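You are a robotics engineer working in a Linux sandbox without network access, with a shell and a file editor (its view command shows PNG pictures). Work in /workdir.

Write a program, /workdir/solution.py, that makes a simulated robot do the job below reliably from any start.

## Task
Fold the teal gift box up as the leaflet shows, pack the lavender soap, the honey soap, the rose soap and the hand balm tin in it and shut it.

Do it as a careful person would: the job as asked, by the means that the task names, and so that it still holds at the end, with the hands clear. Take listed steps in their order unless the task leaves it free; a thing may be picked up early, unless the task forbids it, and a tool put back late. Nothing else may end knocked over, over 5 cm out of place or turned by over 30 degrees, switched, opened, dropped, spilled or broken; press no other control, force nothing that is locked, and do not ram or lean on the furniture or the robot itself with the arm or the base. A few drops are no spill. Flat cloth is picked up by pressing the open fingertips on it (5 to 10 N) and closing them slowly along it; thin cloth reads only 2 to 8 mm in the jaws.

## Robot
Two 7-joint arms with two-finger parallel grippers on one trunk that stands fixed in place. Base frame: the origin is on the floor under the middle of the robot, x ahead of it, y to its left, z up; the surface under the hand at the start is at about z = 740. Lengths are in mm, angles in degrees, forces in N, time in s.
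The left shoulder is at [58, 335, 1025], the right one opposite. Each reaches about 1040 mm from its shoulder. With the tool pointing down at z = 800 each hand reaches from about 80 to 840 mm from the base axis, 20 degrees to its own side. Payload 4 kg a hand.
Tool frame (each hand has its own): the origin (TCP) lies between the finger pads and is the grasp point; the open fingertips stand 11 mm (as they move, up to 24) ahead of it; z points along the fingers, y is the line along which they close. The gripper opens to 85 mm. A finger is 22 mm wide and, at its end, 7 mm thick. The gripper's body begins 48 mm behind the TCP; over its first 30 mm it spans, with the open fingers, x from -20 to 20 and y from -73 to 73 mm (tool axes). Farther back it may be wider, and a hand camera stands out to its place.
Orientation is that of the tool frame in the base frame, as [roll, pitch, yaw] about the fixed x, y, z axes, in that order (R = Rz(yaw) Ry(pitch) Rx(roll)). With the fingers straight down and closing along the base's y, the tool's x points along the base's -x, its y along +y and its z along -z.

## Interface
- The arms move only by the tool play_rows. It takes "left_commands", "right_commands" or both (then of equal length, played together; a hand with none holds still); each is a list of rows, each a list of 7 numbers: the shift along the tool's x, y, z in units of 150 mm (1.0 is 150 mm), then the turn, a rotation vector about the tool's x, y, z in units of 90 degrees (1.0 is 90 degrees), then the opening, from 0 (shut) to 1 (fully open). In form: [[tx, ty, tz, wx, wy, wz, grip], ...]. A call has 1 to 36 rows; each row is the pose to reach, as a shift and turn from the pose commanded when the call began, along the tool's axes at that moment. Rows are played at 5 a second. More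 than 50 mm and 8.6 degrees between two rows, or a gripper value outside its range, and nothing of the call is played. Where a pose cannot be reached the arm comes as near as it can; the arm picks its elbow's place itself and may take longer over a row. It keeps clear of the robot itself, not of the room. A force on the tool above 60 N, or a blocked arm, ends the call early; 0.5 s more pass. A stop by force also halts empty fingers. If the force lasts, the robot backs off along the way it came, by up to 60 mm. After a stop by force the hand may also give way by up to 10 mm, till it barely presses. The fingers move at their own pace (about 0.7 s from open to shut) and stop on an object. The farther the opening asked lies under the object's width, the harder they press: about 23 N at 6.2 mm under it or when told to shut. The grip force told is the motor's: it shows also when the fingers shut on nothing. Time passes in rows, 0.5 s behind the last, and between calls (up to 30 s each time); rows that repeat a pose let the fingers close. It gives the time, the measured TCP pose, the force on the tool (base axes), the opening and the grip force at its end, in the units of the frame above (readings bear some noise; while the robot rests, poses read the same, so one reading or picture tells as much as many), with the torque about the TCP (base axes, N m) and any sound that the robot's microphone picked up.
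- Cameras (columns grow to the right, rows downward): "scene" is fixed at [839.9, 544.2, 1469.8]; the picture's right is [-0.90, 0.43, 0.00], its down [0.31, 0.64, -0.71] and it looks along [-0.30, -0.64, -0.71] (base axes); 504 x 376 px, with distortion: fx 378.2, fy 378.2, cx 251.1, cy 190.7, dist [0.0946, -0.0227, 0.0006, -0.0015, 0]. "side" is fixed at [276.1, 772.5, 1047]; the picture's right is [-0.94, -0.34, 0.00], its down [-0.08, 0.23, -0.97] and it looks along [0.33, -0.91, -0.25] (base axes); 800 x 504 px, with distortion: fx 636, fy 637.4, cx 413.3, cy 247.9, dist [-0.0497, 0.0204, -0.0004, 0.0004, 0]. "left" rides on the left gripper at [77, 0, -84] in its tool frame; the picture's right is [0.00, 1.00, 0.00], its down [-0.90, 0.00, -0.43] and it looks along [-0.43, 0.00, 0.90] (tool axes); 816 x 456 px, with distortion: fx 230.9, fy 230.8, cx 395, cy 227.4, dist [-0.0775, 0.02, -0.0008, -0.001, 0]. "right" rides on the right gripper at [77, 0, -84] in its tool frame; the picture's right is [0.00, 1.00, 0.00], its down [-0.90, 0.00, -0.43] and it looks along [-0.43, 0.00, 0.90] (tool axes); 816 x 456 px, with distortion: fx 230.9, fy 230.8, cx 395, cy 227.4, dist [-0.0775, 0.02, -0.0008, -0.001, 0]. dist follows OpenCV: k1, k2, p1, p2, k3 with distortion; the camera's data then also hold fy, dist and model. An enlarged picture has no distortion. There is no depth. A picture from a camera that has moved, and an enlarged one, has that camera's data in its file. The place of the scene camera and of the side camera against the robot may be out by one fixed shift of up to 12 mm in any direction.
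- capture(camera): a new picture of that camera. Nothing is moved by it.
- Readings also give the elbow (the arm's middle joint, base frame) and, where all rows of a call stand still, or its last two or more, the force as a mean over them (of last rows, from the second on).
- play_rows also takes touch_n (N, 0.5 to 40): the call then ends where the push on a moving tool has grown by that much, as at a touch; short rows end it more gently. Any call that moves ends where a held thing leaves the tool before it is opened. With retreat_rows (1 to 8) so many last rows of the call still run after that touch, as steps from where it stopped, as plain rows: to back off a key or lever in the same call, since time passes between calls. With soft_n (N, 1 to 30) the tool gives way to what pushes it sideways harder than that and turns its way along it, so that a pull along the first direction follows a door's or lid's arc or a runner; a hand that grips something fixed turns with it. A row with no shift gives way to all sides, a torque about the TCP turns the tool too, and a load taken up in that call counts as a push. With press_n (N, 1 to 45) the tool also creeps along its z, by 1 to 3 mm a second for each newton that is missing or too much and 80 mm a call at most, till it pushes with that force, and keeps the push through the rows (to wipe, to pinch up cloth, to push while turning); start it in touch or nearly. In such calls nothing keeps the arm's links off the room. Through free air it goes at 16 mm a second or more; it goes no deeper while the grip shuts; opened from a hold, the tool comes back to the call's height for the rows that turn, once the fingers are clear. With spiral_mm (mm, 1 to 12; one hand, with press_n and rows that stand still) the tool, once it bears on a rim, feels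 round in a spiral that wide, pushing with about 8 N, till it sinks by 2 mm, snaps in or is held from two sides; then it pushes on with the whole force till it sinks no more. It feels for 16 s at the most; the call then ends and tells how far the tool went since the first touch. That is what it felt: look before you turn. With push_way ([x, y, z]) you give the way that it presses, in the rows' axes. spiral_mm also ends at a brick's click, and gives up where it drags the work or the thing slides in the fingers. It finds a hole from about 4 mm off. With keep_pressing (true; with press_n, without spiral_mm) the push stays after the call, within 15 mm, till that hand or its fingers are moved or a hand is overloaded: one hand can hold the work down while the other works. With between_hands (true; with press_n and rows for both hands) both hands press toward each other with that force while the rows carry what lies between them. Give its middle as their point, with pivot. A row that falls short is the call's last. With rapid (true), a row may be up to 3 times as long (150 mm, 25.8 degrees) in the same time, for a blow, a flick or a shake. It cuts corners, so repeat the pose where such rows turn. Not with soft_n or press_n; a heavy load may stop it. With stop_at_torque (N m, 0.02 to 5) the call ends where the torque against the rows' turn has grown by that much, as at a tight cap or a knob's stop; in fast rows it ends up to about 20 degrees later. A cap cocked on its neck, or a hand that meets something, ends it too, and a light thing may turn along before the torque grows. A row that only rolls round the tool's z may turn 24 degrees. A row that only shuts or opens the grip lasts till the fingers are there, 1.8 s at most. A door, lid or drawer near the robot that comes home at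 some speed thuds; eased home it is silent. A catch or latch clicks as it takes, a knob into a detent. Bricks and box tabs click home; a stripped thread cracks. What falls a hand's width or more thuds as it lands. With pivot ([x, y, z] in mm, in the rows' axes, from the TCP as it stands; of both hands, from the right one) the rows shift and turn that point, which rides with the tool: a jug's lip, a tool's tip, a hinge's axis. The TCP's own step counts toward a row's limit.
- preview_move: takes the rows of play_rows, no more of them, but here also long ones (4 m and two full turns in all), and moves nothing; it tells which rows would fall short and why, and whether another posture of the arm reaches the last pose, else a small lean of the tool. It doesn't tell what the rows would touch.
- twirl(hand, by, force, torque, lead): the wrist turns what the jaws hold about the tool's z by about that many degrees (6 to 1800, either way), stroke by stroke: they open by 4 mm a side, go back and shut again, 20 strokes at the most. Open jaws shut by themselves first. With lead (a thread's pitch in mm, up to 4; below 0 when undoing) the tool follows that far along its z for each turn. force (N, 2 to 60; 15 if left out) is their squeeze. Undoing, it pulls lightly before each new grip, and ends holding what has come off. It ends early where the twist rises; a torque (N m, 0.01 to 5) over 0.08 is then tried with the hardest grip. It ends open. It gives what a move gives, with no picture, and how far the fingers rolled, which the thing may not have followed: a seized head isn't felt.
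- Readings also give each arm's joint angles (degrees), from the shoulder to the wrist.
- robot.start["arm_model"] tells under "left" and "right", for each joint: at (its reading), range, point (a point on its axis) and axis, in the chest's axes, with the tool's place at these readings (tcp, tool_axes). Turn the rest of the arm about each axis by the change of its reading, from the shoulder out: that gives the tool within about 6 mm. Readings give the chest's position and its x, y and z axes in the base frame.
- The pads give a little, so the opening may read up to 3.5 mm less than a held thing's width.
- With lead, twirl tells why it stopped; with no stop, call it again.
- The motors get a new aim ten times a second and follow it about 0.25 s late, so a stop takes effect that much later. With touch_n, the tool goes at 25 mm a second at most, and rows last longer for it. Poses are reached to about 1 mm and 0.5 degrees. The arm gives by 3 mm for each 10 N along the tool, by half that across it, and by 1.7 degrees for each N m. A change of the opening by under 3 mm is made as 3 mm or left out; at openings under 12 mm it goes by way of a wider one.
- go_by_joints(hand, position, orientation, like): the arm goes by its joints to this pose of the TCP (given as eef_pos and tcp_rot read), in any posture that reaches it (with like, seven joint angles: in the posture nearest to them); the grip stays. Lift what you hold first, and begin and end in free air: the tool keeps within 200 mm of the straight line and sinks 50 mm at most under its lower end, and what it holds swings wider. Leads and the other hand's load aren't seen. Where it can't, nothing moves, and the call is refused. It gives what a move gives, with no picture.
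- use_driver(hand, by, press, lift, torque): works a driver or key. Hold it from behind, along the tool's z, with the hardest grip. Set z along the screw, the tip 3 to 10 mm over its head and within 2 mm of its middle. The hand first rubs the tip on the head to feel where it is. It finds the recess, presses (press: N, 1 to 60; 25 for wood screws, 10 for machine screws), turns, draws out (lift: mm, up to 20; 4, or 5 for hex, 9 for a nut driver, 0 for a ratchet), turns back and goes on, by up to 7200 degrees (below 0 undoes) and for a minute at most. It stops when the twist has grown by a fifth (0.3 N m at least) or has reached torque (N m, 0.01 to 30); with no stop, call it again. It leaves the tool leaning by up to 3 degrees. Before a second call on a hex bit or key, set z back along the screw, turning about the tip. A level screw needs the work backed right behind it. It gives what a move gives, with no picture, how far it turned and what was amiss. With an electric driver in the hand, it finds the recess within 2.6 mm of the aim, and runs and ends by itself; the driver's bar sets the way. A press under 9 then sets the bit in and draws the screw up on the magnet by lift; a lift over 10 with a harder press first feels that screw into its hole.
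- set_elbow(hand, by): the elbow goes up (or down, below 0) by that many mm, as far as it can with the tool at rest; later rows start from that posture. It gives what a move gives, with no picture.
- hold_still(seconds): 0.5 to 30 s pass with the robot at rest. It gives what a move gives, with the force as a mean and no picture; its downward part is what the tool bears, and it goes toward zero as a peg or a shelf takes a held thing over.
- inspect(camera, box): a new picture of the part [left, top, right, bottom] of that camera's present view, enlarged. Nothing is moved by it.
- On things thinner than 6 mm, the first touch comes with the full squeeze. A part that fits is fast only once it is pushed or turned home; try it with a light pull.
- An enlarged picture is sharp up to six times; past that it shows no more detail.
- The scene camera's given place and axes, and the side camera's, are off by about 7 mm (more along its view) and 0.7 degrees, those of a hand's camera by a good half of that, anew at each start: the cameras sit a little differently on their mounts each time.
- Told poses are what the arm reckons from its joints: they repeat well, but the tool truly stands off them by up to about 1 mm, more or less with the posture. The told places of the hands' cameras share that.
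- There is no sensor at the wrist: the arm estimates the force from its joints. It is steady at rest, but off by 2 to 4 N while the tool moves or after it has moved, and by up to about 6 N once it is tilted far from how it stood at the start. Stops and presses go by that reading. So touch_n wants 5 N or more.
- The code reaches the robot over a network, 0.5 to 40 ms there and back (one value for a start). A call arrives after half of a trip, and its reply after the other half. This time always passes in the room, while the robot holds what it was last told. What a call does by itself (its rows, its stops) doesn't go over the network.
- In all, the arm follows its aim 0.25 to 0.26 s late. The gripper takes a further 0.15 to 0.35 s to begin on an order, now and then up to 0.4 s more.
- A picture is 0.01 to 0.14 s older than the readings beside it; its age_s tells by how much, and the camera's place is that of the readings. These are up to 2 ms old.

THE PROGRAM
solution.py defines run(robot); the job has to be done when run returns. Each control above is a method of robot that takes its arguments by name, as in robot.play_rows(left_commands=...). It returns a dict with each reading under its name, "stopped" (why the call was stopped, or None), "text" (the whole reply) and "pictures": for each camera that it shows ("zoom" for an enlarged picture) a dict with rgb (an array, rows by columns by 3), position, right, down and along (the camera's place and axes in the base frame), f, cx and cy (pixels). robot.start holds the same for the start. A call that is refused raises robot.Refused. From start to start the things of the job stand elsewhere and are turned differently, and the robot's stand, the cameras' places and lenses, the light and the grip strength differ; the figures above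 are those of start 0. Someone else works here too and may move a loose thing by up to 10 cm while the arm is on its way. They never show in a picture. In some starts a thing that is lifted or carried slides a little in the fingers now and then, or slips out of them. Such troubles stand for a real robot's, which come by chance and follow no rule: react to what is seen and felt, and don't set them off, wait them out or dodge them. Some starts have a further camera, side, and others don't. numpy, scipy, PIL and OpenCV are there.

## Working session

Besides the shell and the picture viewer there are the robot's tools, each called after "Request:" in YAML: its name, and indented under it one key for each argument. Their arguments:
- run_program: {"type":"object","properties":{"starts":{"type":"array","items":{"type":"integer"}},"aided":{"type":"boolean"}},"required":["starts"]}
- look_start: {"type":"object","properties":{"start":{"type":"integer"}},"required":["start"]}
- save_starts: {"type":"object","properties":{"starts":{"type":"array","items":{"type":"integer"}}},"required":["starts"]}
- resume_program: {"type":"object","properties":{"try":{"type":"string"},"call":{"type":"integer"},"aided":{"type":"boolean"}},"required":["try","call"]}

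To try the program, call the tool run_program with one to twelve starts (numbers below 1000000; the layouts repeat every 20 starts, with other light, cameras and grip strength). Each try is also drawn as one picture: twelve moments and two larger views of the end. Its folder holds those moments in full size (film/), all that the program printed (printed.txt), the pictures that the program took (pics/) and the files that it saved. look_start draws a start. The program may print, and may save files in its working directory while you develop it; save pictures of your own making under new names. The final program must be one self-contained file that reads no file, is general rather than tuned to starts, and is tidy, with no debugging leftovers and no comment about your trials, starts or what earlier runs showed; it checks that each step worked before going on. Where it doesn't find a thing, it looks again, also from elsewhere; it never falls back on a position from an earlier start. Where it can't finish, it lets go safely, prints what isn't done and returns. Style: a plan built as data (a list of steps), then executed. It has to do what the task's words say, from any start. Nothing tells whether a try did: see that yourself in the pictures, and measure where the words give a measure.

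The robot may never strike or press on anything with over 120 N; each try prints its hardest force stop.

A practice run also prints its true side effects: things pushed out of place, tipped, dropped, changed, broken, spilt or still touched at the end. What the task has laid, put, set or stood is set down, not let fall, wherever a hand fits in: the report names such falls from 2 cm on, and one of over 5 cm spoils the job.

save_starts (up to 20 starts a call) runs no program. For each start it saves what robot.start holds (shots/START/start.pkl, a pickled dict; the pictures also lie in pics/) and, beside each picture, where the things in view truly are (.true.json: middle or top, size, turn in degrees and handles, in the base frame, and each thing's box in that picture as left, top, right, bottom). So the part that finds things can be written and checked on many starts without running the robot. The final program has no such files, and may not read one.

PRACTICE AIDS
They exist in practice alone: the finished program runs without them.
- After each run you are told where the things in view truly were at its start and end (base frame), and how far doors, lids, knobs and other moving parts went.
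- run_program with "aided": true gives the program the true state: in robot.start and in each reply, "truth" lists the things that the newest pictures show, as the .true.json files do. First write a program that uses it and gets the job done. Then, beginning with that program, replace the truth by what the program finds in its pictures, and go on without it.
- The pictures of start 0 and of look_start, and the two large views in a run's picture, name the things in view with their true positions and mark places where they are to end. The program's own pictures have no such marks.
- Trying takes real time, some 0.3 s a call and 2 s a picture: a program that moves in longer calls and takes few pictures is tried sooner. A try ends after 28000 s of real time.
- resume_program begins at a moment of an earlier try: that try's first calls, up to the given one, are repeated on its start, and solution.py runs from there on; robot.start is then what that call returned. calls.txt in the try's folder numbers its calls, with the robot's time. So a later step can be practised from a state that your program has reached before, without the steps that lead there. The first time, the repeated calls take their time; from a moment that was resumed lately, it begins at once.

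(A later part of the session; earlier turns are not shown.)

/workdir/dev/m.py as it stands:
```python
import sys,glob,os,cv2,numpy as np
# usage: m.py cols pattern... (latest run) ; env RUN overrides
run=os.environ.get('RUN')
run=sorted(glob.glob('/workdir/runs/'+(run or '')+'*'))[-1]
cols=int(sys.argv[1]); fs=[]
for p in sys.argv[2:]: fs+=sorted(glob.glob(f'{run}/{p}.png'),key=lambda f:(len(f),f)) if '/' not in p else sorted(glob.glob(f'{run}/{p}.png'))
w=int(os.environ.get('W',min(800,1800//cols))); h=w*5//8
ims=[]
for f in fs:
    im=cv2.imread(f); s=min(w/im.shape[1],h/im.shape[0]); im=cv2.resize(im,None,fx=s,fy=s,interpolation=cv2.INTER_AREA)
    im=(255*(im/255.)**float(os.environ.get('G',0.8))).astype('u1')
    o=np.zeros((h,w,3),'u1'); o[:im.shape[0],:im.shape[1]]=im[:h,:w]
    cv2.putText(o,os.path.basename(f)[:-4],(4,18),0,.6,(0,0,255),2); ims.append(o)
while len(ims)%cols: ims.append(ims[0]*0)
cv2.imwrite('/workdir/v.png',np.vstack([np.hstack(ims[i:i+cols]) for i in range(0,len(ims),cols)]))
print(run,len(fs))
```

```bash
cd /workdir; head -22 $(ls -d runs/* | tail -1)/printed.txt;  G=0.7 python3 dev/m.py 5 'z*'
```

```text
  t=1.9 R[449.1 -300.3 950.4] F[-0.2 -0.7 3.2] w0
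  t=6.0 L[558.0 -42.1 760.9] F[0.5 1.0 0.6] w85
  t=8.1 L[558.1 -42.0 753.7] F[1.5 1.4 1.7] w85 |touch
  t=11.6 L[504.9 -12.4 752.6] F[3.4 -2.0 10.6] w87
  t=12.5 L[500.4 -9.1 784.6] F[0.9 -0.5 0.6] w85
z00_drag {} [512.0, -42.0, 742.0] 3.0 0
  t=15.3 L[505.5 5.8 767.3] F[0.2 -0.4 2.3] w50
  t=16.0 L[509.4 4.1 773.6] F[0.4 1.3 0.3] w50
  t=18.2 L[509.2 4.2 766.8] F[-0.5 1.1 1.7] w50 |touch
  t=19.9 L[510.9 3.6 765.8] F[-6.2 7.4 35.9] w54
z01_hold {} [513.0, -43.0, 741.0] 3.0 0
  t=23.1 l[511.1 3.4 765.8] F[-5.1 6.8 35.6] w54 R[680.8 -61.3 773.0] F[0.2 -1.1 0.6] w0
  t=23.9 l[511.1 3.3 765.8] F[-5.0 6.7 35.6] w54 R[682.2 -58.8 771.8] F[-0.3 -1.2 0.3] w0
  t=26.2 l[511.2 3.2 765.9] F[-4.9 6.8 35.3] w53 R[681.9 -58.6 764.7] F[-0.6 -1.0 3.0] w0
  t=31.3 l[510.1 1.7 765.5] F[-5.8 4.7 35.2] w53 R[660.5 -63.3 797.5] F[9.4 -2.2 4.5] w0
z02_far_lift {'right side': 42.7} [512.0, -45.0, 741.0] 2.0 0
  t=33.0 l[510.1 1.6 765.5] F[-5.6 4.3 34.7] w53 R[671.8 -56.5 767.3] F[-2.0 -2.0 6.5] w0
z03_far_rel {} [512.0, -45.0, 741.0] 2.0 0
  t=36.4 l[510.3 1.5 765.5] F[-5.5 4.3 34.8] w53 R[630.1 -58.7 787.6] F[0.4 -0.3 2.1] w0
z04_far_lift2 {'right side': 8.4} [512.0, -45.0, 741.0] 2.0 0
  t=38.3 l[510.4 1.4 765.5] F[-5.3 4.0 34.8] w53 R[630.3 -63.9 797.6] F[1.1 0.2 1.4] w0
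  t=39.6 l[510.5 1.4 765.5] F[-5.4 4.0 34.9] w53 R[621.6 -64.7 797.6] F[1.2 -0.3 1.3] w0
/workdir/runs/013_start0 19
```

View /workdir/v.png

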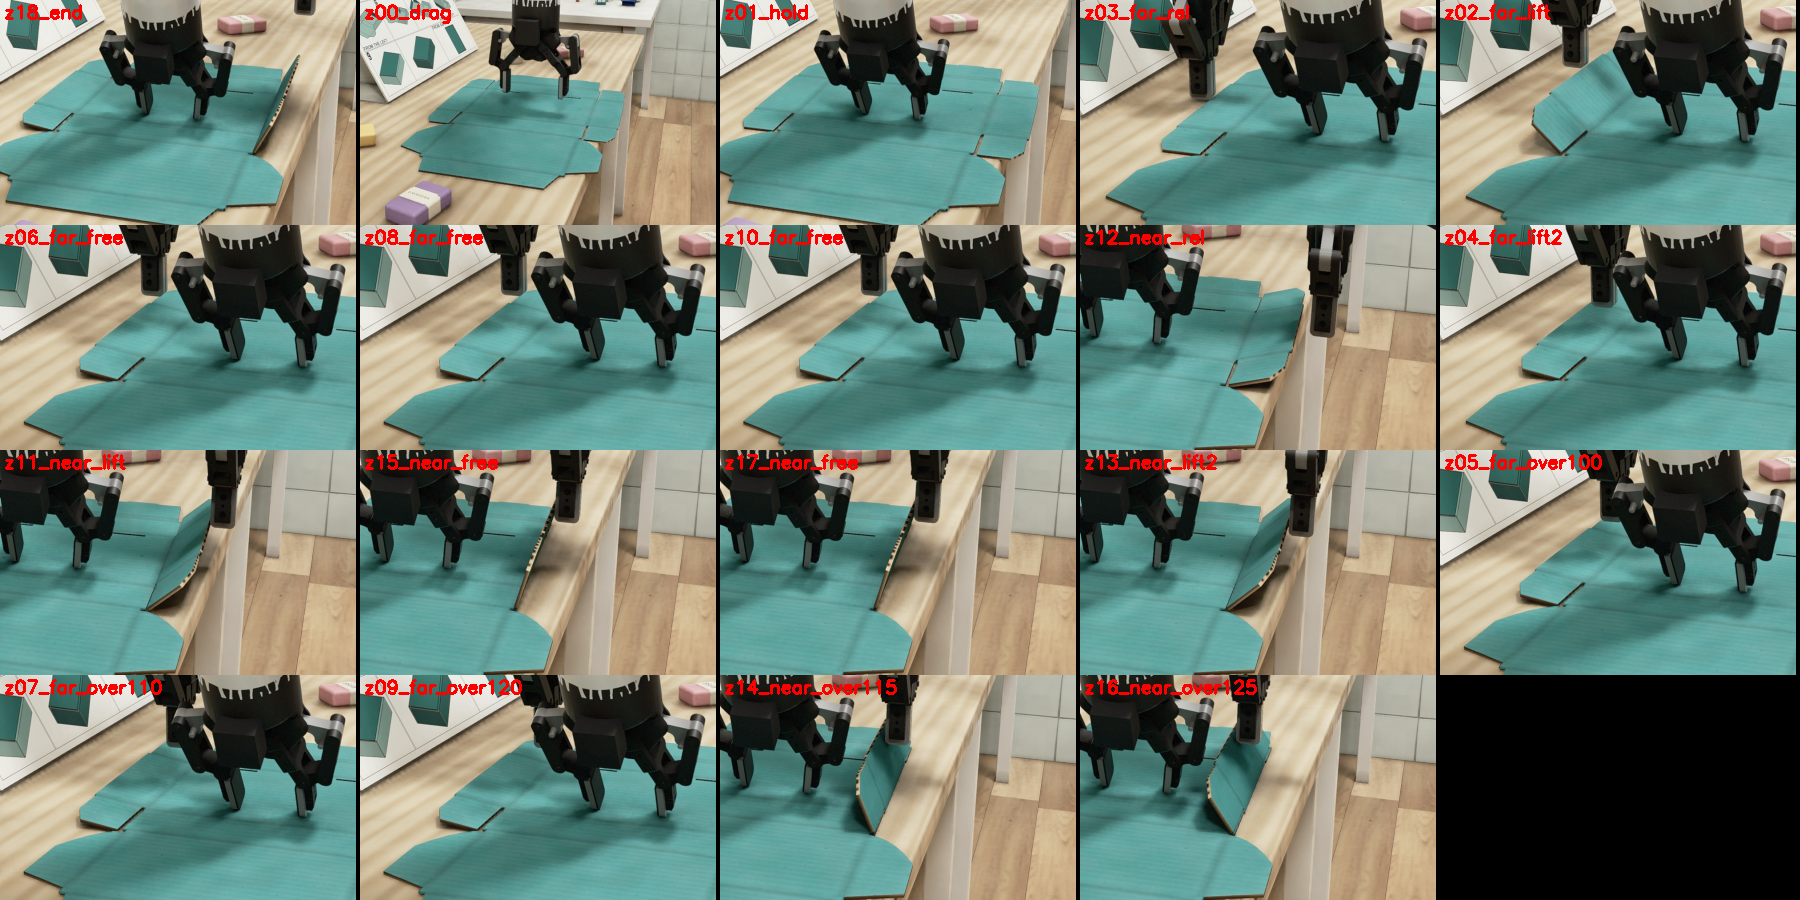

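```bash
cd /workdir && ls && ls runs && cat dev/core.py
```

```text
dev
m0.png
m1.png
ortho0.png
pics
runs
shots
solution.py
start0
v.png
v2.png
002_start0
003_start0
004_start0
005_start0
006_start0
007_start0
008_start0
009_start0
010_start0
011_start0
012_start0
013_start0
import cv2
import numpy as np
from scipy.optimize import least_squares
from scipy.spatial.transform import Rotation

HANDS = ("left", "right")
SIDE = {"left": 1, "right": -1}
UP = np.array([0.0, 0.0, 1.0])
DOWN = np.diag([-1.0, 1.0, -1.0])


class Trouble(Exception):
    """A step did not do what it should."""


def vec(*values):
    return np.array(values, float)


def unit(v):
    return np.asarray(v, float) / np.linalg.norm(v)


def turn(axis, degrees):
    return Rotation.from_rotvec(unit(axis) * np.radians(degrees)).as_matrix()


def sin(degrees):
    return np.sin(np.radians(degrees))


def cos(degrees):
    return np.cos(np.radians(degrees))


def heading(v):
    return np.degrees(np.arctan2(v[1], v[0]))


def wrap(degrees, period=360.0):
    return (degrees + period / 2) % period - period / 2


def tool_axes(along, camera_side):
    """Tool frame whose fingers point along `along`, with its camera toward `camera_side`."""
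    z = unit(along)
    x = unit(camera_side - z * (z @ camera_side))
    return np.column_stack([x, np.cross(z, x), z])


def finger_reach(opening):
    """How far the fingertips stand ahead of the TCP at this opening."""
    return float(np.interp(opening, [0, 10, 20, 30, 40, 50, 60, 70, 80, 85],
                           [24.2, 24.6, 24.5, 23.8, 22.6, 21.1, 19.0, 16.3, 12.9, 10.9]))


class Pose:
    """A place of the TCP, the tool's axes and an opening."""

    def __init__(self, p, R, opening):
        self.p, self.R, self.opening = np.array(p, float), R, float(opening)

    def shifted(self, by):
        return Pose(self.p + by, self.R, self.opening)

    def opened(self, opening):
        return Pose(self.p, self.R, opening)

    @property
    def tip(self):
        return self.p + self.R[:, 2] * finger_reach(self.opening)


def tip_pose(tip, R, opening):
    """The pose that puts the point between the fingertips at `tip`."""
    return Pose(tip - R[:, 2] * finger_reach(opening), R, opening)


def lean_and_yaw(hand, R):
    """Split the tool's axes into a lean from the vertical and a yaw within the wrist's range."""
    axis = np.cross(-UP, R[:, 2])
    size = np.linalg.norm(axis)
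    lean = axis / max(size, 1e-9) * np.arctan2(size, -R[2, 2])
    upright = Rotation.from_rotvec(-lean).as_matrix() @ R
    middle = 115.0 * SIDE[hand]
    return lean, middle + wrap(heading(-upright[:, 0]) - middle)


def between(hand, a, b, mm=35.0, degrees=7.0):
    """Rows from pose a (left out) to pose b."""
    (lean_a, yaw_a), (lean_b, yaw_b) = lean_and_yaw(hand, a.R), lean_and_yaw(hand, b.R)
    swing = abs(yaw_b - yaw_a) + np.degrees(np.linalg.norm(lean_b - lean_a))
    n = int(max(1, np.ceil(np.linalg.norm(b.p - a.p) / mm - 1e-6), np.ceil(swing / degrees)))
    rows = []
    for t in np.arange(1, n + 1) / n:
        lean = Rotation.from_rotvec(lean_a + t * (lean_b - lean_a)).as_matrix()
        R = lean @ turn(UP, yaw_a + t * (yaw_b - yaw_a)) @ DOWN
        rows.append(Pose(a.p + t * (b.p - a.p), R, b.opening))
    return rows


class Arms:
    """Moves both hands to poses given in the base frame."""

    def __init__(self, robot):
        self.robot = robot
        self.reading = robot.start
        self.aim = {h: self.measured(h) for h in HANDS}
        self.fell_short = False

    def measured(self, hand):
        R = Rotation.from_euler("xyz", self.reading[hand + "_tcp_rot"], degrees=True).as_matrix()
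        return Pose(self.reading[hand + "_eef_pos"], R, np.clip(self.reading[hand + "_grip_width"], 0, 85))

    def force(self, hand):
        return np.array(self.reading[hand + "_wrist_force"], float)

    def sync(self, hand):
        self.aim[hand] = self.measured(hand).opened(self.aim[hand].opening)

    def play(self, paths, **options):
        """Plays rows for one or both hands; True if they all ran to their end."""
        count = max(map(len, paths.values()))
        paths = {h: rows + rows[-1:] * (count - len(rows)) for h, rows in paths.items()}
        for first in range(0, count, 36):
            part = {h: rows[first:first + 36] for h, rows in paths.items()}
            commands = {h + "_commands": [self._row(h, pose) for pose in rows] for h, rows in part.items()}
            self.reading = self.robot.play_rows(**commands, **options)
            self.fell_short = any("out of reach" in key for key in self.reading)
            ended = bool(self.reading["stopped"]) or self.fell_short
            LOG(self, part, options)
            for h, rows in part.items():
                self.aim[h] = rows[-1]
                if ended or "press_n" in options:
                    self.sync(h)
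            if ended:
                return False
        return True

    def _row(self, hand, pose):
        start = self.aim[hand]
        shift = start.R.T @ (pose.p - start.p) / 150.0
        spin = Rotation.from_matrix(start.R.T @ pose.R).as_rotvec() / (np.pi / 2)
        return [float(v) for v in (*shift, *spin, np.clip(pose.opening / 85.0, 0, 1))]

    def path(self, hand, poses, mm=35.0, degrees=7.0):
        rows, last = [], self.aim[hand]
        for pose in poses:
            rows += between(hand, last, pose, mm, degrees)
            last = pose
        return rows

    def move(self, hand, *poses, mm=35.0, degrees=7.0, **options):
        return self.play({hand: self.path(hand, poses, mm, degrees)}, **options)

    def go(self, hand, *poses, mm=35.0):
        """A move through free air, which has to arrive."""
        if not self.move(hand, *poses, mm=mm):
            raise Trouble("the %s hand did not get through" % hand)
        if np.linalg.norm(self.measured(hand).p - poses[-1].p) > 1.2:
            self.sync(hand)
            self.move(hand, poses[-1])

    def grip(self, hand, opening):
        self.move(hand, self.aim[hand].opened(opening))
        return self.reading[hand + "_grip_width"]

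    def touch(self, hand, by, newtons=6.0, mm=1.5):
        """Goes on by this shift until the tool meets something; True if it did."""
        self.move(hand, self.aim[hand].shifted(by), mm=mm, touch_n=newtons)
        return bool(self.reading["stopped"])

    def press(self, hand, way, newtons, rows, **options):
        way = [float(v) for v in self.aim[hand].R.T @ unit(way)]
        return self.play({hand: rows}, press_n=newtons, push_way=way, **options)
```

```bash
cd /workdir && cat dev/dbg.py dev/t1.py dev/m.py dev/lib0.py
```

```text
import pickle as _pk
VERBOSE=[True]
def LOG(arms,part,options):
    r=arms.reading
    s=f"  t={r['t']}"
    for k in HANDS:
        if k in part or VERBOSE[0]=='both' or abs(r[k+'_wrist_force'][2])>6:
            s+=f" {k[0].upper() if k in part else k[0]}{r[k+'_eef_pos']} F{r[k+'_wrist_force']} w{r[k+'_grip_width']:.0f}".replace(', ',' ')
    odd=False
    for l in r['text'].split('\n'):
        if not l.startswith(('chest','left_','right_','t:')) and 'joints allow' not in l:
            if 'changed by as much as was asked' in l: s+=' |touch'
            else: s+=' | '+l[:200]; odd=True
    if VERBOSE[0] or odd: print(s)
def _save(name,pic):
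    cv2.imwrite(name+'.png',pic['rgb'][...,::-1]); _pk.dump(pic,open(name+'.pkl','wb'))
def _proj(pic,P):
    d=np.asarray(P,float)-pic['position']; z=d@pic['along']; x=d@pic['right']/z; y=d@pic['down']/z
    k1,k2,p1,p2,k3=pic['dist']; r2=x*x+y*y; f=1+k1*r2+k2*r2*r2
    return pic['cx']+pic['f']*x*f,pic['cy']+pic.get('fy',pic['f'])*y*f
_N=[0]; _CAM={}; TRUTH={}
def _truth(r):
    for t in r.get('truth',[]): TRUTH[t['name'].replace('teal gift box ','')]=t
    return {t['name'][14:]:t['now'] for t in r.get('truth',[]) if 'now' in t and abs(t['now'])>0.5}
def snap(robot,P,mm=330,tag='',cams=('side',)):
    for cam in cams:
        if cam not in _CAM: _CAM[cam]=robot.start['pictures'].get(cam) or robot.capture(camera=cam)['pictures'][cam]
        pic=_CAM[cam]
        u,v=_proj(pic,P); H,W=pic['rgb'].shape[:2]
        w=min(W,mm*pic['f']/np.linalg.norm(np.asarray(P)-pic['position'])); h=w*H/W
        u=np.clip(u,w/2,W-w/2); v=np.clip(v,h/2,H-h/2)
        r=robot.inspect(camera=cam,box=[int(u-w/2),int(v-h/2),int(u+w/2),int(v+h/2)])
        name='z%02d_%s'%(_N[0],tag); _N[0]+=1
        cv2.imwrite(name+'.png',r['pictures']['zoom']['rgb'][...,::-1])
        a=_truth(r); b=TRUTH.get('teal gift box',{})
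        print(name,a,b.get('centre'),b.get('yaw'),b.get('tilt'))
def true_box():
    b=TRUTH['teal gift box']; yaw=b['yaw']
    return np.array(b['centre'][:2]+[740.]),yaw
class Frame:
    def __init__(s,c,yaw):
        s.c=np.array(c,float); s.B=turn(UP,yaw)
    def at(s,*p): return s.c+s.B@vec(*p)
    def way(s,*p): return s.B@vec(*p)
    def pose(s,tip,cam,opening=0,lean=(0,0)):
        return tip_pose(s.at(*tip),tool_axes(s.way(-np.tan(np.radians(lean[0])),-np.tan(np.radians(lean[1])),-1),s.way(*cam,0)),opening)

def hold(a,F,h,xy,lean,n=35,opening=50):
    s=np.sign(lean)
    P=lambda z: F.pose((*xy,z),(0,-s),opening,(0,lean))
    a.go(h,Pose(vec(*a.aim[h].p[:2],max(a.aim[h].p[2],880)),a.aim[h].R,a.aim[h].opening),P(120),P(16))
    a.touch(h,-UP*20)
    a.press(h,-UP,n,[a.aim[h]]*6,keep_pressing=True)

def flip(robot,a,F,h,holder,hinge,out,L,cam,over,tag):
    hinge=vec(*hinge,0); out=vec(*out,0)
    P=lambda r,z: F.pose(hinge+out*(r+11)+UP*z,cam)
    a.go(h,P(L+7,110),P(L+7,8))
    a.touch(h,-UP*9,5,1)
    way=F.way(*-out)
    st=a.aim[h]
    a.press(h,way,16,[st]*7+[st.shifted(UP*z) for z in np.arange(2,0.68*L,2)])
    snap(robot,F.at(*hinge),tag=tag+'_lift')
    a.move(h,a.aim[h].shifted(-way*12-UP*6),P(L+3,3),mm=8)
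    snap(robot,F.at(*hinge),tag=tag+'_rel')
    st=a.aim[h]
    a.press(h,way,9,[st]*5+[st.shifted(UP*z) for z in np.arange(2.5,0.52*L,2.5)])
    snap(robot,F.at(*hinge),tag=tag+'_lift2')
    F.c=true_box()[0]
    hh=0.68*L
    a.move(h,P(5,hh+1.4),mm=4)
    for o in over:
        u=(-hh*cos(o)-1.4)/sin(o)
        a.move(h,P(-u,hh+1.4),mm=3)
        snap(robot,F.at(*hinge),tag=tag+'_over%d'%o)
        a.move(h,P(15,hh+1.4),mm=5)
        snap(robot,F.at(*hinge),tag=tag+'_free')
    a.move(h,P(20,110))

def run(robot):
    a=Arms(robot); _truth(robot.start)
    F=Frame([562,-71,740],7.9)
    a.go('right',Pose([450,-300,950],DOWN,0))
    a.go('left',F.pose((0,30,120),(0,-1),85),F.pose((0,30,10),(0,-1),85))
    a.touch('left',-UP*15)
    G=Frame([500,-40,740],0)
    z=a.aim['left'].p[2]
    end=G.pose((0,30,0),(0,-1),85); end.p[2]=z
    a.press('left',-UP,10,[a.aim['left']]*3+between('left',a.aim['left'],end,6,1.5))
    a.move('left',a.aim['left'].shifted(UP*40))
    snap(robot,G.c,600,'drag')
    F=Frame(*true_box())
    hold(a,F,'left',(0,35),30)
    snap(robot,F.c,400,'hold'); F=Frame(*true_box())
    flip(robot,a,F,'right','left',(101.5,-25),(1,0),48,(-1,0),(100,110,120),'far')
    F=Frame(*true_box())
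    flip(robot,a,F,'right','left',(-101.5,-25),(-1,0),48,(-1,0),(115,125),'near')
    robot.hold_still(seconds=20)
    snap(robot,F.c,400,'end')
import sys,glob,os,cv2,numpy as np
# usage: m.py cols pattern... (latest run) ; env RUN overrides
run=os.environ.get('RUN')
run=sorted(glob.glob('/workdir/runs/'+(run or '')+'*'))[-1]
cols=int(sys.argv[1]); fs=[]
for p in sys.argv[2:]: fs+=sorted(glob.glob(f'{run}/{p}.png'),key=lambda f:(len(f),f)) if '/' not in p else sorted(glob.glob(f'{run}/{p}.png'))
w=int(os.environ.get('W',min(800,1800//cols))); h=w*5//8
ims=[]
for f in fs:
    im=cv2.imread(f); s=min(w/im.shape[1],h/im.shape[0]); im=cv2.resize(im,None,fx=s,fy=s,interpolation=cv2.INTER_AREA)
    im=(255*(im/255.)**float(os.environ.get('G',0.8))).astype('u1')
    o=np.zeros((h,w,3),'u1'); o[:im.shape[0],:im.shape[1]]=im[:h,:w]
    cv2.putText(o,os.path.basename(f)[:-4],(4,18),0,.6,(0,0,255),2); ims.append(o)
while len(ims)%cols: ims.append(ims[0]*0)
cv2.imwrite('/workdir/v.png',np.vstack([np.hstack(ims[i:i+cols]) for i in range(0,len(ims),cols)]))
print(run,len(fs))
import numpy as np, cv2, pickle
from scipy.spatial.transform import Rotation as Rot

def unit(v):
    v=np.asarray(v,float); return v/np.linalg.norm(v)
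def rpy(a): return Rot.from_euler('xyz',a,degrees=True).as_matrix()
def rot(axis,deg): return Rot.from_rotvec(unit(axis)*np.radians(deg)).as_matrix()
DOWN=np.diag([-1.,1,-1])
Z=np.array([0,0,1.])
class Bot:
    def __init__(s,robot):
        s.r=robot; s.last=robot.start
        s.p={h:np.array(s.last[h+'_eef_pos'],float) for h in('left','right')}
        s.R={h:rpy(s.last[h+'_tcp_rot']) for h in('left','right')}
        s.g={h:min(85.,s.last[h+'_grip_width']) for h in('left','right')}
    def rows(s,h,poses):
        out=[]
        for p,R,g in poses:
            out.append([*(s.R[h].T@(p-s.p[h])/150),*(Rot.from_matrix(s.R[h].T@R).as_rotvec()/(np.pi/2)),g/85])
        return [[float(x) for x in r] for r in out]
    def play(s,paths,**kw):
        n=max(len(v) for v in paths.values())
        paths={h:list(v)+[v[-1]]*(n-len(v)) for h,v in paths.items()}
        for i in range(0,n,36):
            a={h+'_commands':s.rows(h,v[i:i+36]) for h,v in paths.items()}
            s.last=s.r.play_rows(**a,**kw)
            for h,v in paths.items():
                s.p[h],s.R[h],s.g[h]=v[i:i+36][-1]
            s.short=[l for l in s.last['text'].split('\n') if 'out of reach' in l or 'short' in l]
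            if s.short: print('SHORT',s.short)
            if s.last['stopped'] or s.short or 'press_n' in kw:
                for h in paths: s.sync(h)
                if s.last['stopped'] or s.short: break
        return s.last
    def sync(s,h):
        s.p[h]=np.array(s.last[h+'_eef_pos']); s.R[h]=rpy(s.last[h+'_tcp_rot'])
    def exact(s,h,p,R=None,g=None,**kw):
        R=s.R[h] if R is None else R
        s.move(h,p,R,g,**kw)
        for k in range(2):
            if np.abs(np.array(s.last[h+'_eef_pos'])-p).max()<0.7: break
            s.sync(h); s.move(h,p,R)
        return s.last
    def line(s,h,p=None,R=None,g=None,mm=35,deg=7,frm=None):
        p0,R0,g0=frm or (s.p[h],s.R[h],s.g[h])
        p=p0 if p is None else np.array(p,float); R=R0 if R is None else R; g=g0 if g is None else g
        w=Rot.from_matrix(R0.T@R).as_rotvec()
        n=int(max(1,np.ceil(np.linalg.norm(p-p0)/mm),np.ceil(np.degrees(np.linalg.norm(w))/deg)))
        return [(p0+(p-p0)*k/n,R0@Rot.from_rotvec(w*k/n).as_matrix(),g) for k in range(1,n+1)]
    def move(s,h,p=None,R=None,g=None,mm=35,deg=7,**kw):
        return s.play({h:s.line(h,p,R,g,mm,deg)},**kw)
def save(name,pic):
    cv2.imwrite(name+'.png',pic['rgb'][...,::-1]); pickle.dump(pic,open(name+'.pkl','wb'))
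def short(r,h=None,tag=''):
    s=f"{tag} t={r['t']}"
    for k in ([h] if h else ['left','right']):
        s+=f" {k[0]}:{r[k+'_eef_pos']} F{r[k+'_wrist_force']} w{r[k+'_grip_width']}"
    for l in r["text"].replace("; the commanded pose now lies on the row's line, as far along as the tool got","").split("\n"):
        if not l.startswith(('chest','left_','right_','t:')) and 'joints allow' not in l: s+=' | '+l
    print(s)
def ang(r):
    print('   ',{t['name'][14:]:t['now'] for t in r.get('truth',[]) if 'now' in t and abs(t['now'])>0.5},[(t['centre'],t['yaw'],t['tilt']) for t in r.get('truth',[]) if t['name']=='teal gift box'])
def project(pic,P):
    d=np.asarray(P,float)-pic['position']; z=d@pic['along']; x=d@pic['right']/z; y=d@pic['down']/z
    if 'dist' in pic:
        k1,k2,p1,p2,k3=pic['dist']; r2=x*x+y*y; f=1+k1*r2+k2*r2*r2
        x,y=x*f+2*p1*x*y+p2*(r2+2*x*x),y*f+p1*(r2+2*y*y)+2*p2*x*y
    return np.stack([pic['cx']+pic['f']*x,pic['cy']+pic.get('fy',pic['f'])*y],-1)
def zoom(robot,cam,P,mm,name):
    pic=robot.start['pictures'].get(cam) if cam in('side','scene') else None
    if pic is None: pic=robot.capture(camera=cam)['pictures'][cam]
    u,v=project(pic,P); H,W=pic['rgb'].shape[:2]
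    w=min(W,mm*pic['f']/np.linalg.norm(np.asarray(P)-pic['position'])); h=w*H/W
    u=np.clip(u,w/2,W-w/2); v=np.clip(v,h/2,H-h/2)
    r=robot.inspect(camera=cam,box=[int(u-w/2),int(v-h/2),int(u+w/2),int(v+h/2)]); save(name,r['pictures']['zoom']); return r
def reach(g): return float(np.interp(g,[0,10,20,30,40,50,60,70,80,85],[24.2,24.6,24.5,23.8,22.6,21.1,19.0,16.3,12.9,10.9]))
def frame(z,y):
    z=unit(z); y=unit(np.asarray(y,float)-z*(z@y)); return np.c_[np.cross(y,z),y,z]
```

View /workdir/start0/pics/000_scene.png

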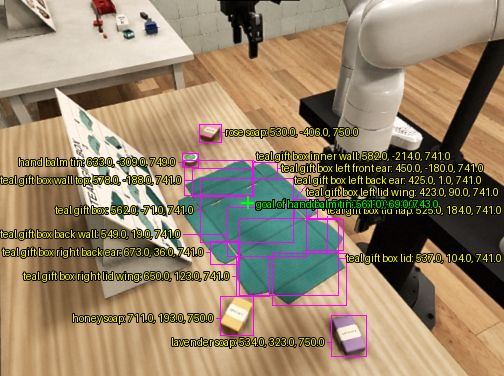

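```bash
cd /workdir && cat runs/013_start0/printed.txt | cut -c1-220; ls runs/013_start0 pics; ls runs/00[2-4]_start0; cat runs/013_start0/calls.txt | tail -50
```

```text
  t=1.9 R[449.1 -300.3 950.4] F[-0.2 -0.7 3.2] w0
  t=6.0 L[558.0 -42.1 760.9] F[0.5 1.0 0.6] w85
  t=8.1 L[558.1 -42.0 753.7] F[1.5 1.4 1.7] w85 |touch
  t=11.6 L[504.9 -12.4 752.6] F[3.4 -2.0 10.6] w87
  t=12.5 L[500.4 -9.1 784.6] F[0.9 -0.5 0.6] w85
z00_drag {} [512.0, -42.0, 742.0] 3.0 0
  t=15.3 L[505.5 5.8 767.3] F[0.2 -0.4 2.3] w50
  t=16.0 L[509.4 4.1 773.6] F[0.4 1.3 0.3] w50
  t=18.2 L[509.2 4.2 766.8] F[-0.5 1.1 1.7] w50 |touch
  t=19.9 L[510.9 3.6 765.8] F[-6.2 7.4 35.9] w54
z01_hold {} [513.0, -43.0, 741.0] 3.0 0
  t=23.1 l[511.1 3.4 765.8] F[-5.1 6.8 35.6] w54 R[680.8 -61.3 773.0] F[0.2 -1.1 0.6] w0
  t=23.9 l[511.1 3.3 765.8] F[-5.0 6.7 35.6] w54 R[682.2 -58.8 771.8] F[-0.3 -1.2 0.3] w0
  t=26.2 l[511.2 3.2 765.9] F[-4.9 6.8 35.3] w53 R[681.9 -58.6 764.7] F[-0.6 -1.0 3.0] w0
  t=31.3 l[510.1 1.7 765.5] F[-5.8 4.7 35.2] w53 R[660.5 -63.3 797.5] F[9.4 -2.2 4.5] w0
z02_far_lift {'right side': 42.7} [512.0, -45.0, 741.0] 2.0 0
  t=33.0 l[510.1 1.6 765.5] F[-5.6 4.3 34.7] w53 R[671.8 -56.5 767.3] F[-2.0 -2.0 6.5] w0
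z03_far_rel {} [512.0, -45.0, 741.0] 2.0 0
  t=36.4 l[510.3 1.5 765.5] F[-5.5 4.3 34.8] w53 R[630.1 -58.7 787.6] F[0.4 -0.3 2.1] w0
z04_far_lift2 {'right side': 8.4} [512.0, -45.0, 741.0] 2.0 0
  t=38.3 l[510.4 1.4 765.5] F[-5.3 4.0 34.8] w53 R[630.3 -63.9 797.6] F[1.1 0.2 1.4] w0
  t=39.6 l[510.5 1.4 765.5] F[-5.4 4.0 34.9] w53 R[621.6 -64.7 797.6] F[1.2 -0.3 1.3] w0
z05_far_over100 {'right side': 8.4} [513.0, -45.0, 741.0] 2.0 0
  t=41.1 l[510.5 1.3 765.5] F[-5.2 3.8 34.8] w53 R[640.2 -63.3 796.8] F[-0.9 -1.3 0.4] w0
z06_far_free {'right side': 8.4} [513.0, -45.0, 741.0] 2.0 0
  t=43.4 l[510.8 1.3 765.5] F[-5.2 3.8 34.7] w53 R[616.0 -65.0 797.0] F[-0.5 -1.7 1.6] w0
z07_far_over110 {'right side': 8.4} [513.0, -45.0, 741.0] 2.0 0
  t=45.1 l[510.8 1.3 765.5] F[-5.1 3.5 34.8] w53 R[640.7 -63.4 797.1] F[0.0 -1.6 1.9] w0
z08_far_free {'right side': 8.4} [513.0, -45.0, 741.0] 2.0 0
  t=47.9 l[510.9 1.2 765.5] F[-5.0 3.6 34.8] w53 R[608.4 -65.1 797.3] F[-0.1 -0.6 0.2] w0
z09_far_over120 {'right side': 8.4} [513.0, -45.0, 741.0] 2.0 0
  t=49.8 l[511.0 1.1 765.5] F[-5.0 3.5 35.0] w53 R[640.3 -63.1 796.9] F[0.2 0.2 1.7] w0
z10_far_free {'right side': 8.4} [513.0, -46.0, 741.0] 2.0 0
  t=51.1 l[511.0 1.1 765.5] F[-4.8 3.2 34.7] w53 R[645.6 -62.8 873.4] F[-0.4 -1.0 -0.2] w0
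  t=54.0 l[511.1 1.0 765.5] F[-4.7 2.9 34.0] w53 R[346.5 -76.7 771.0] F[0.2 -1.2 1.1] w0
  t=54.8 l[511.1 1.0 765.5] F[-4.8 3.0 34.8] w53 R[346.8 -77.6 772.4] F[0.1 -1.1 0.3] w0
  t=57.0 l[511.2 0.9 765.5] F[-4.5 3.1 34.7] w53 R[346.4 -77.5 763.3] F[0.0 -0.7 1.8] w0
  t=62.2 l[516.1 1.4 765.2] F[1.1 2.1 32.7] w54 R[375.2 -77.4 795.7] F[-8.0 -3.5 4.1] w0
z11_near_lift {'left side': 42.1, 'right side': 8.5} [522.0, -45.0, 741.0] 3.0 0
  t=64.1 l[516.1 1.3 765.2] F[1.0 2.2 33.0] w54 R[355.2 -75.1 766.7] F[0.4 -0.7 1.4] w0
z12_near_rel {'left side': 16.5, 'right side': 8.5} [522.0, -45.0, 741.0] 3.0 0
  t=67.4 l[516.1 1.2 765.0] F[0.7 2.6 34.8] w54 R[375.6 -74.7 788.4] F[-3.1 -1.0 -1.5] w0
z13_near_lift2 {'left side': 43.7, 'right side': 8.5} [522.0, -45.0, 741.0] 3.0 0
  t=69.6 l[516.2 1.2 765.0] F[0.7 2.7 34.8] w54 R[405.6 -73.1 799.2] F[-3.6 -1.1 1.6] w0
  t=71.5 l[516.2 1.1 765.0] F[0.9 2.5 34.9] w54 R[424.0 -73.1 799.6] F[-3.8 -0.9 0.4] w0
z14_near_over115 {'left side': 112.9, 'right side': 8.5} [522.0, -45.0, 741.0] 3.0 0
  t=73.2 l[516.2 1.1 765.0] F[0.9 2.3 34.6] w54 R[397.3 -74.1 799.5] F[-0.2 -1.7 1.2] w0
z15_near_free {'left side': 75.0, 'right side': 8.5} [522.0, -45.0, 741.0] 3.0 0
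  t=76.4 l[516.2 1.0 765.0] F[0.9 2.3 34.5] w54 R[432.3 -73.3 799.4] F[-3.8 -1.7 2.7] w0
z16_near_over125 {'left side': 124.2, 'right side': 8.5} [523.0, -45.0, 741.0] 3.0 0
  t=78.5 l[516.3 1.0 764.9] F[1.0 2.4 34.5] w54 R[397.6 -73.9 799.7] F[0.2 -0.8 1.2] w0
z17_near_free {'left side': 75.4, 'right side': 8.5} [523.0, -45.0, 741.0] 3.0 0
  t=79.7 l[516.3 1.0 764.9] F[0.9 2.2 34.7] w54 R[392.1 -74.7 876.3] F[0.9 -1.5 0.5] w0
z18_end {'left side': 62.8, 'right side': 8.5} [523.0, -45.0, 741.0] 3.0 0
pics:

runs/013_start0:
calls.txt
film
film.png
pics
printed.txt
solution.py
z00_drag.png
z01_hold.png
z02_far_lift.png
z03_far_rel.png
z04_far_lift2.png
z05_far_over100.png
z06_far_free.png
z07_far_over110.png
z08_far_free.png
z09_far_over120.png
z10_far_free.png
z11_near_lift.png
z12_near_rel.png
z13_near_lift2.png
z14_near_over115.png
z15_near_free.png
z16_near_over125.png
z17_near_free.png
z18_end.png
runs/002_start0:
calls.txt
film
film.png
leaf.pkl
leaf.png
leafz0.pkl
leafz0.png
leafz1.pkl
leafz1.png
leafz2.pkl
leafz2.png
leafz3.pkl
leafz3.png
pics
printed.txt
sidez.pkl
sidez.png
solution.py
top.pkl
top.png
top2.pkl
top2.png

runs/003_start0:
calls.txt
film
film.png
leaf.pkl
leaf.png
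leafz0.pkl
leafz0.png
leafz1.pkl
leafz1.png
leafz2.pkl
leafz2.png
leafz3.pkl
leafz3.png
leafz4.pkl
leafz4.png
leafz5.pkl
leafz5.png
pics
printed.txt
solution.py
top0.pkl
top0.png
top1.pkl
top1.png
top10.pkl
top10.png
top11.pkl
top11.png
top2.pkl
top2.png
top3.pkl
top3.png
top4.pkl
top4.png
top5.pkl
top5.png
top6.pkl
top6.png
top7.pkl
top7.png
top8.pkl
top8.png
top9.pkl
top9.png

runs/004_start0:
calls.txt
film
film.png
pics
printed.txt
solution.py
6 12.5 s inspect
7 15.3 s play_rows
8 16.0 s play_rows
9 18.2 s play_rows
10 19.9 s play_rows
11 19.9 s inspect
12 23.1 s play_rows
13 23.9 s play_rows
14 26.2 s play_rows
15 31.3 s play_rows
16 31.3 s inspect
17 33.0 s play_rows
18 33.0 s inspect
19 36.4 s play_rows
20 36.4 s inspect
21 38.3 s play_rows
22 39.6 s play_rows
23 39.6 s inspect
24 41.1 s play_rows
25 41.1 s inspect
26 43.4 s play_rows
27 43.4 s inspect
28 45.1 s play_rows
29 45.1 s inspect
30 47.9 s play_rows
31 47.9 s inspect
32 49.8 s play_rows
33 49.9 s inspect
34 51.1 s play_rows
35 54.0 s play_rows
36 54.8 s play_rows
37 57.0 s play_rows
38 62.2 s play_rows
39 62.2 s inspect
40 64.1 s play_rows
41 64.1 s inspect
42 67.4 s play_rows
43 67.4 s inspect
44 69.6 s play_rows
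45 71.5 s play_rows
46 71.5 s inspect
47 73.2 s play_rows
48 73.2 s inspect
49 76.4 s play_rows
50 76.4 s inspect
51 78.5 s play_rows
52 78.5 s inspect
53 79.7 s play_rows
54 100.2 s hold_still
55 100.2 s inspect
```

View /workdir/runs/003_start0/leaf.png

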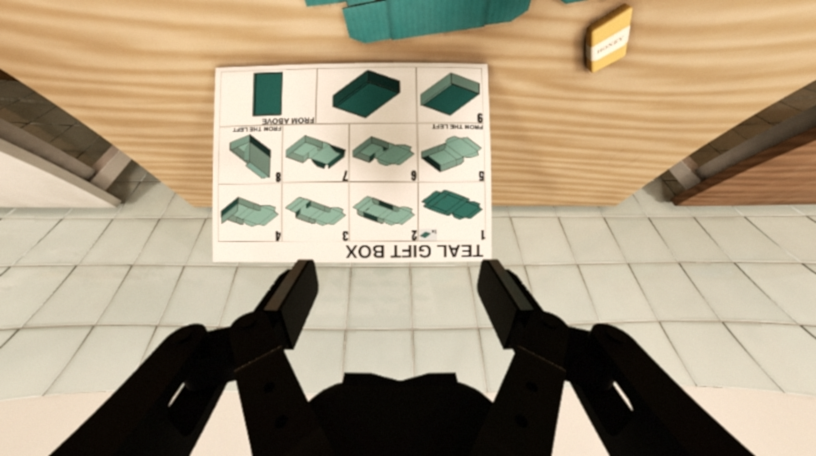

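```bash
cd /workdir && sed -i 's/sorted(glob.glob(f.{run}\/{p}.png.),key=lambda f:(len(f),f)) if .\/. not in p else //' dev/m.py && grep -n "fs+=" dev/m.py && RUN=003 python3 dev/m.py 2 'leafz*'
```

```text
6:for p in sys.argv[2:]: fs+=sorted(glob.glob(f'{run}/{p}.png'))
/workdir/runs/003_start0 6
```

```bash
cd /workdir && python3 -c "
import cv2
im=cv2.imread('v.png'); cv2.imwrite('v2.png',cv2.rotate(im,cv2.ROTATE_180))"
```

```text
(no output)
```

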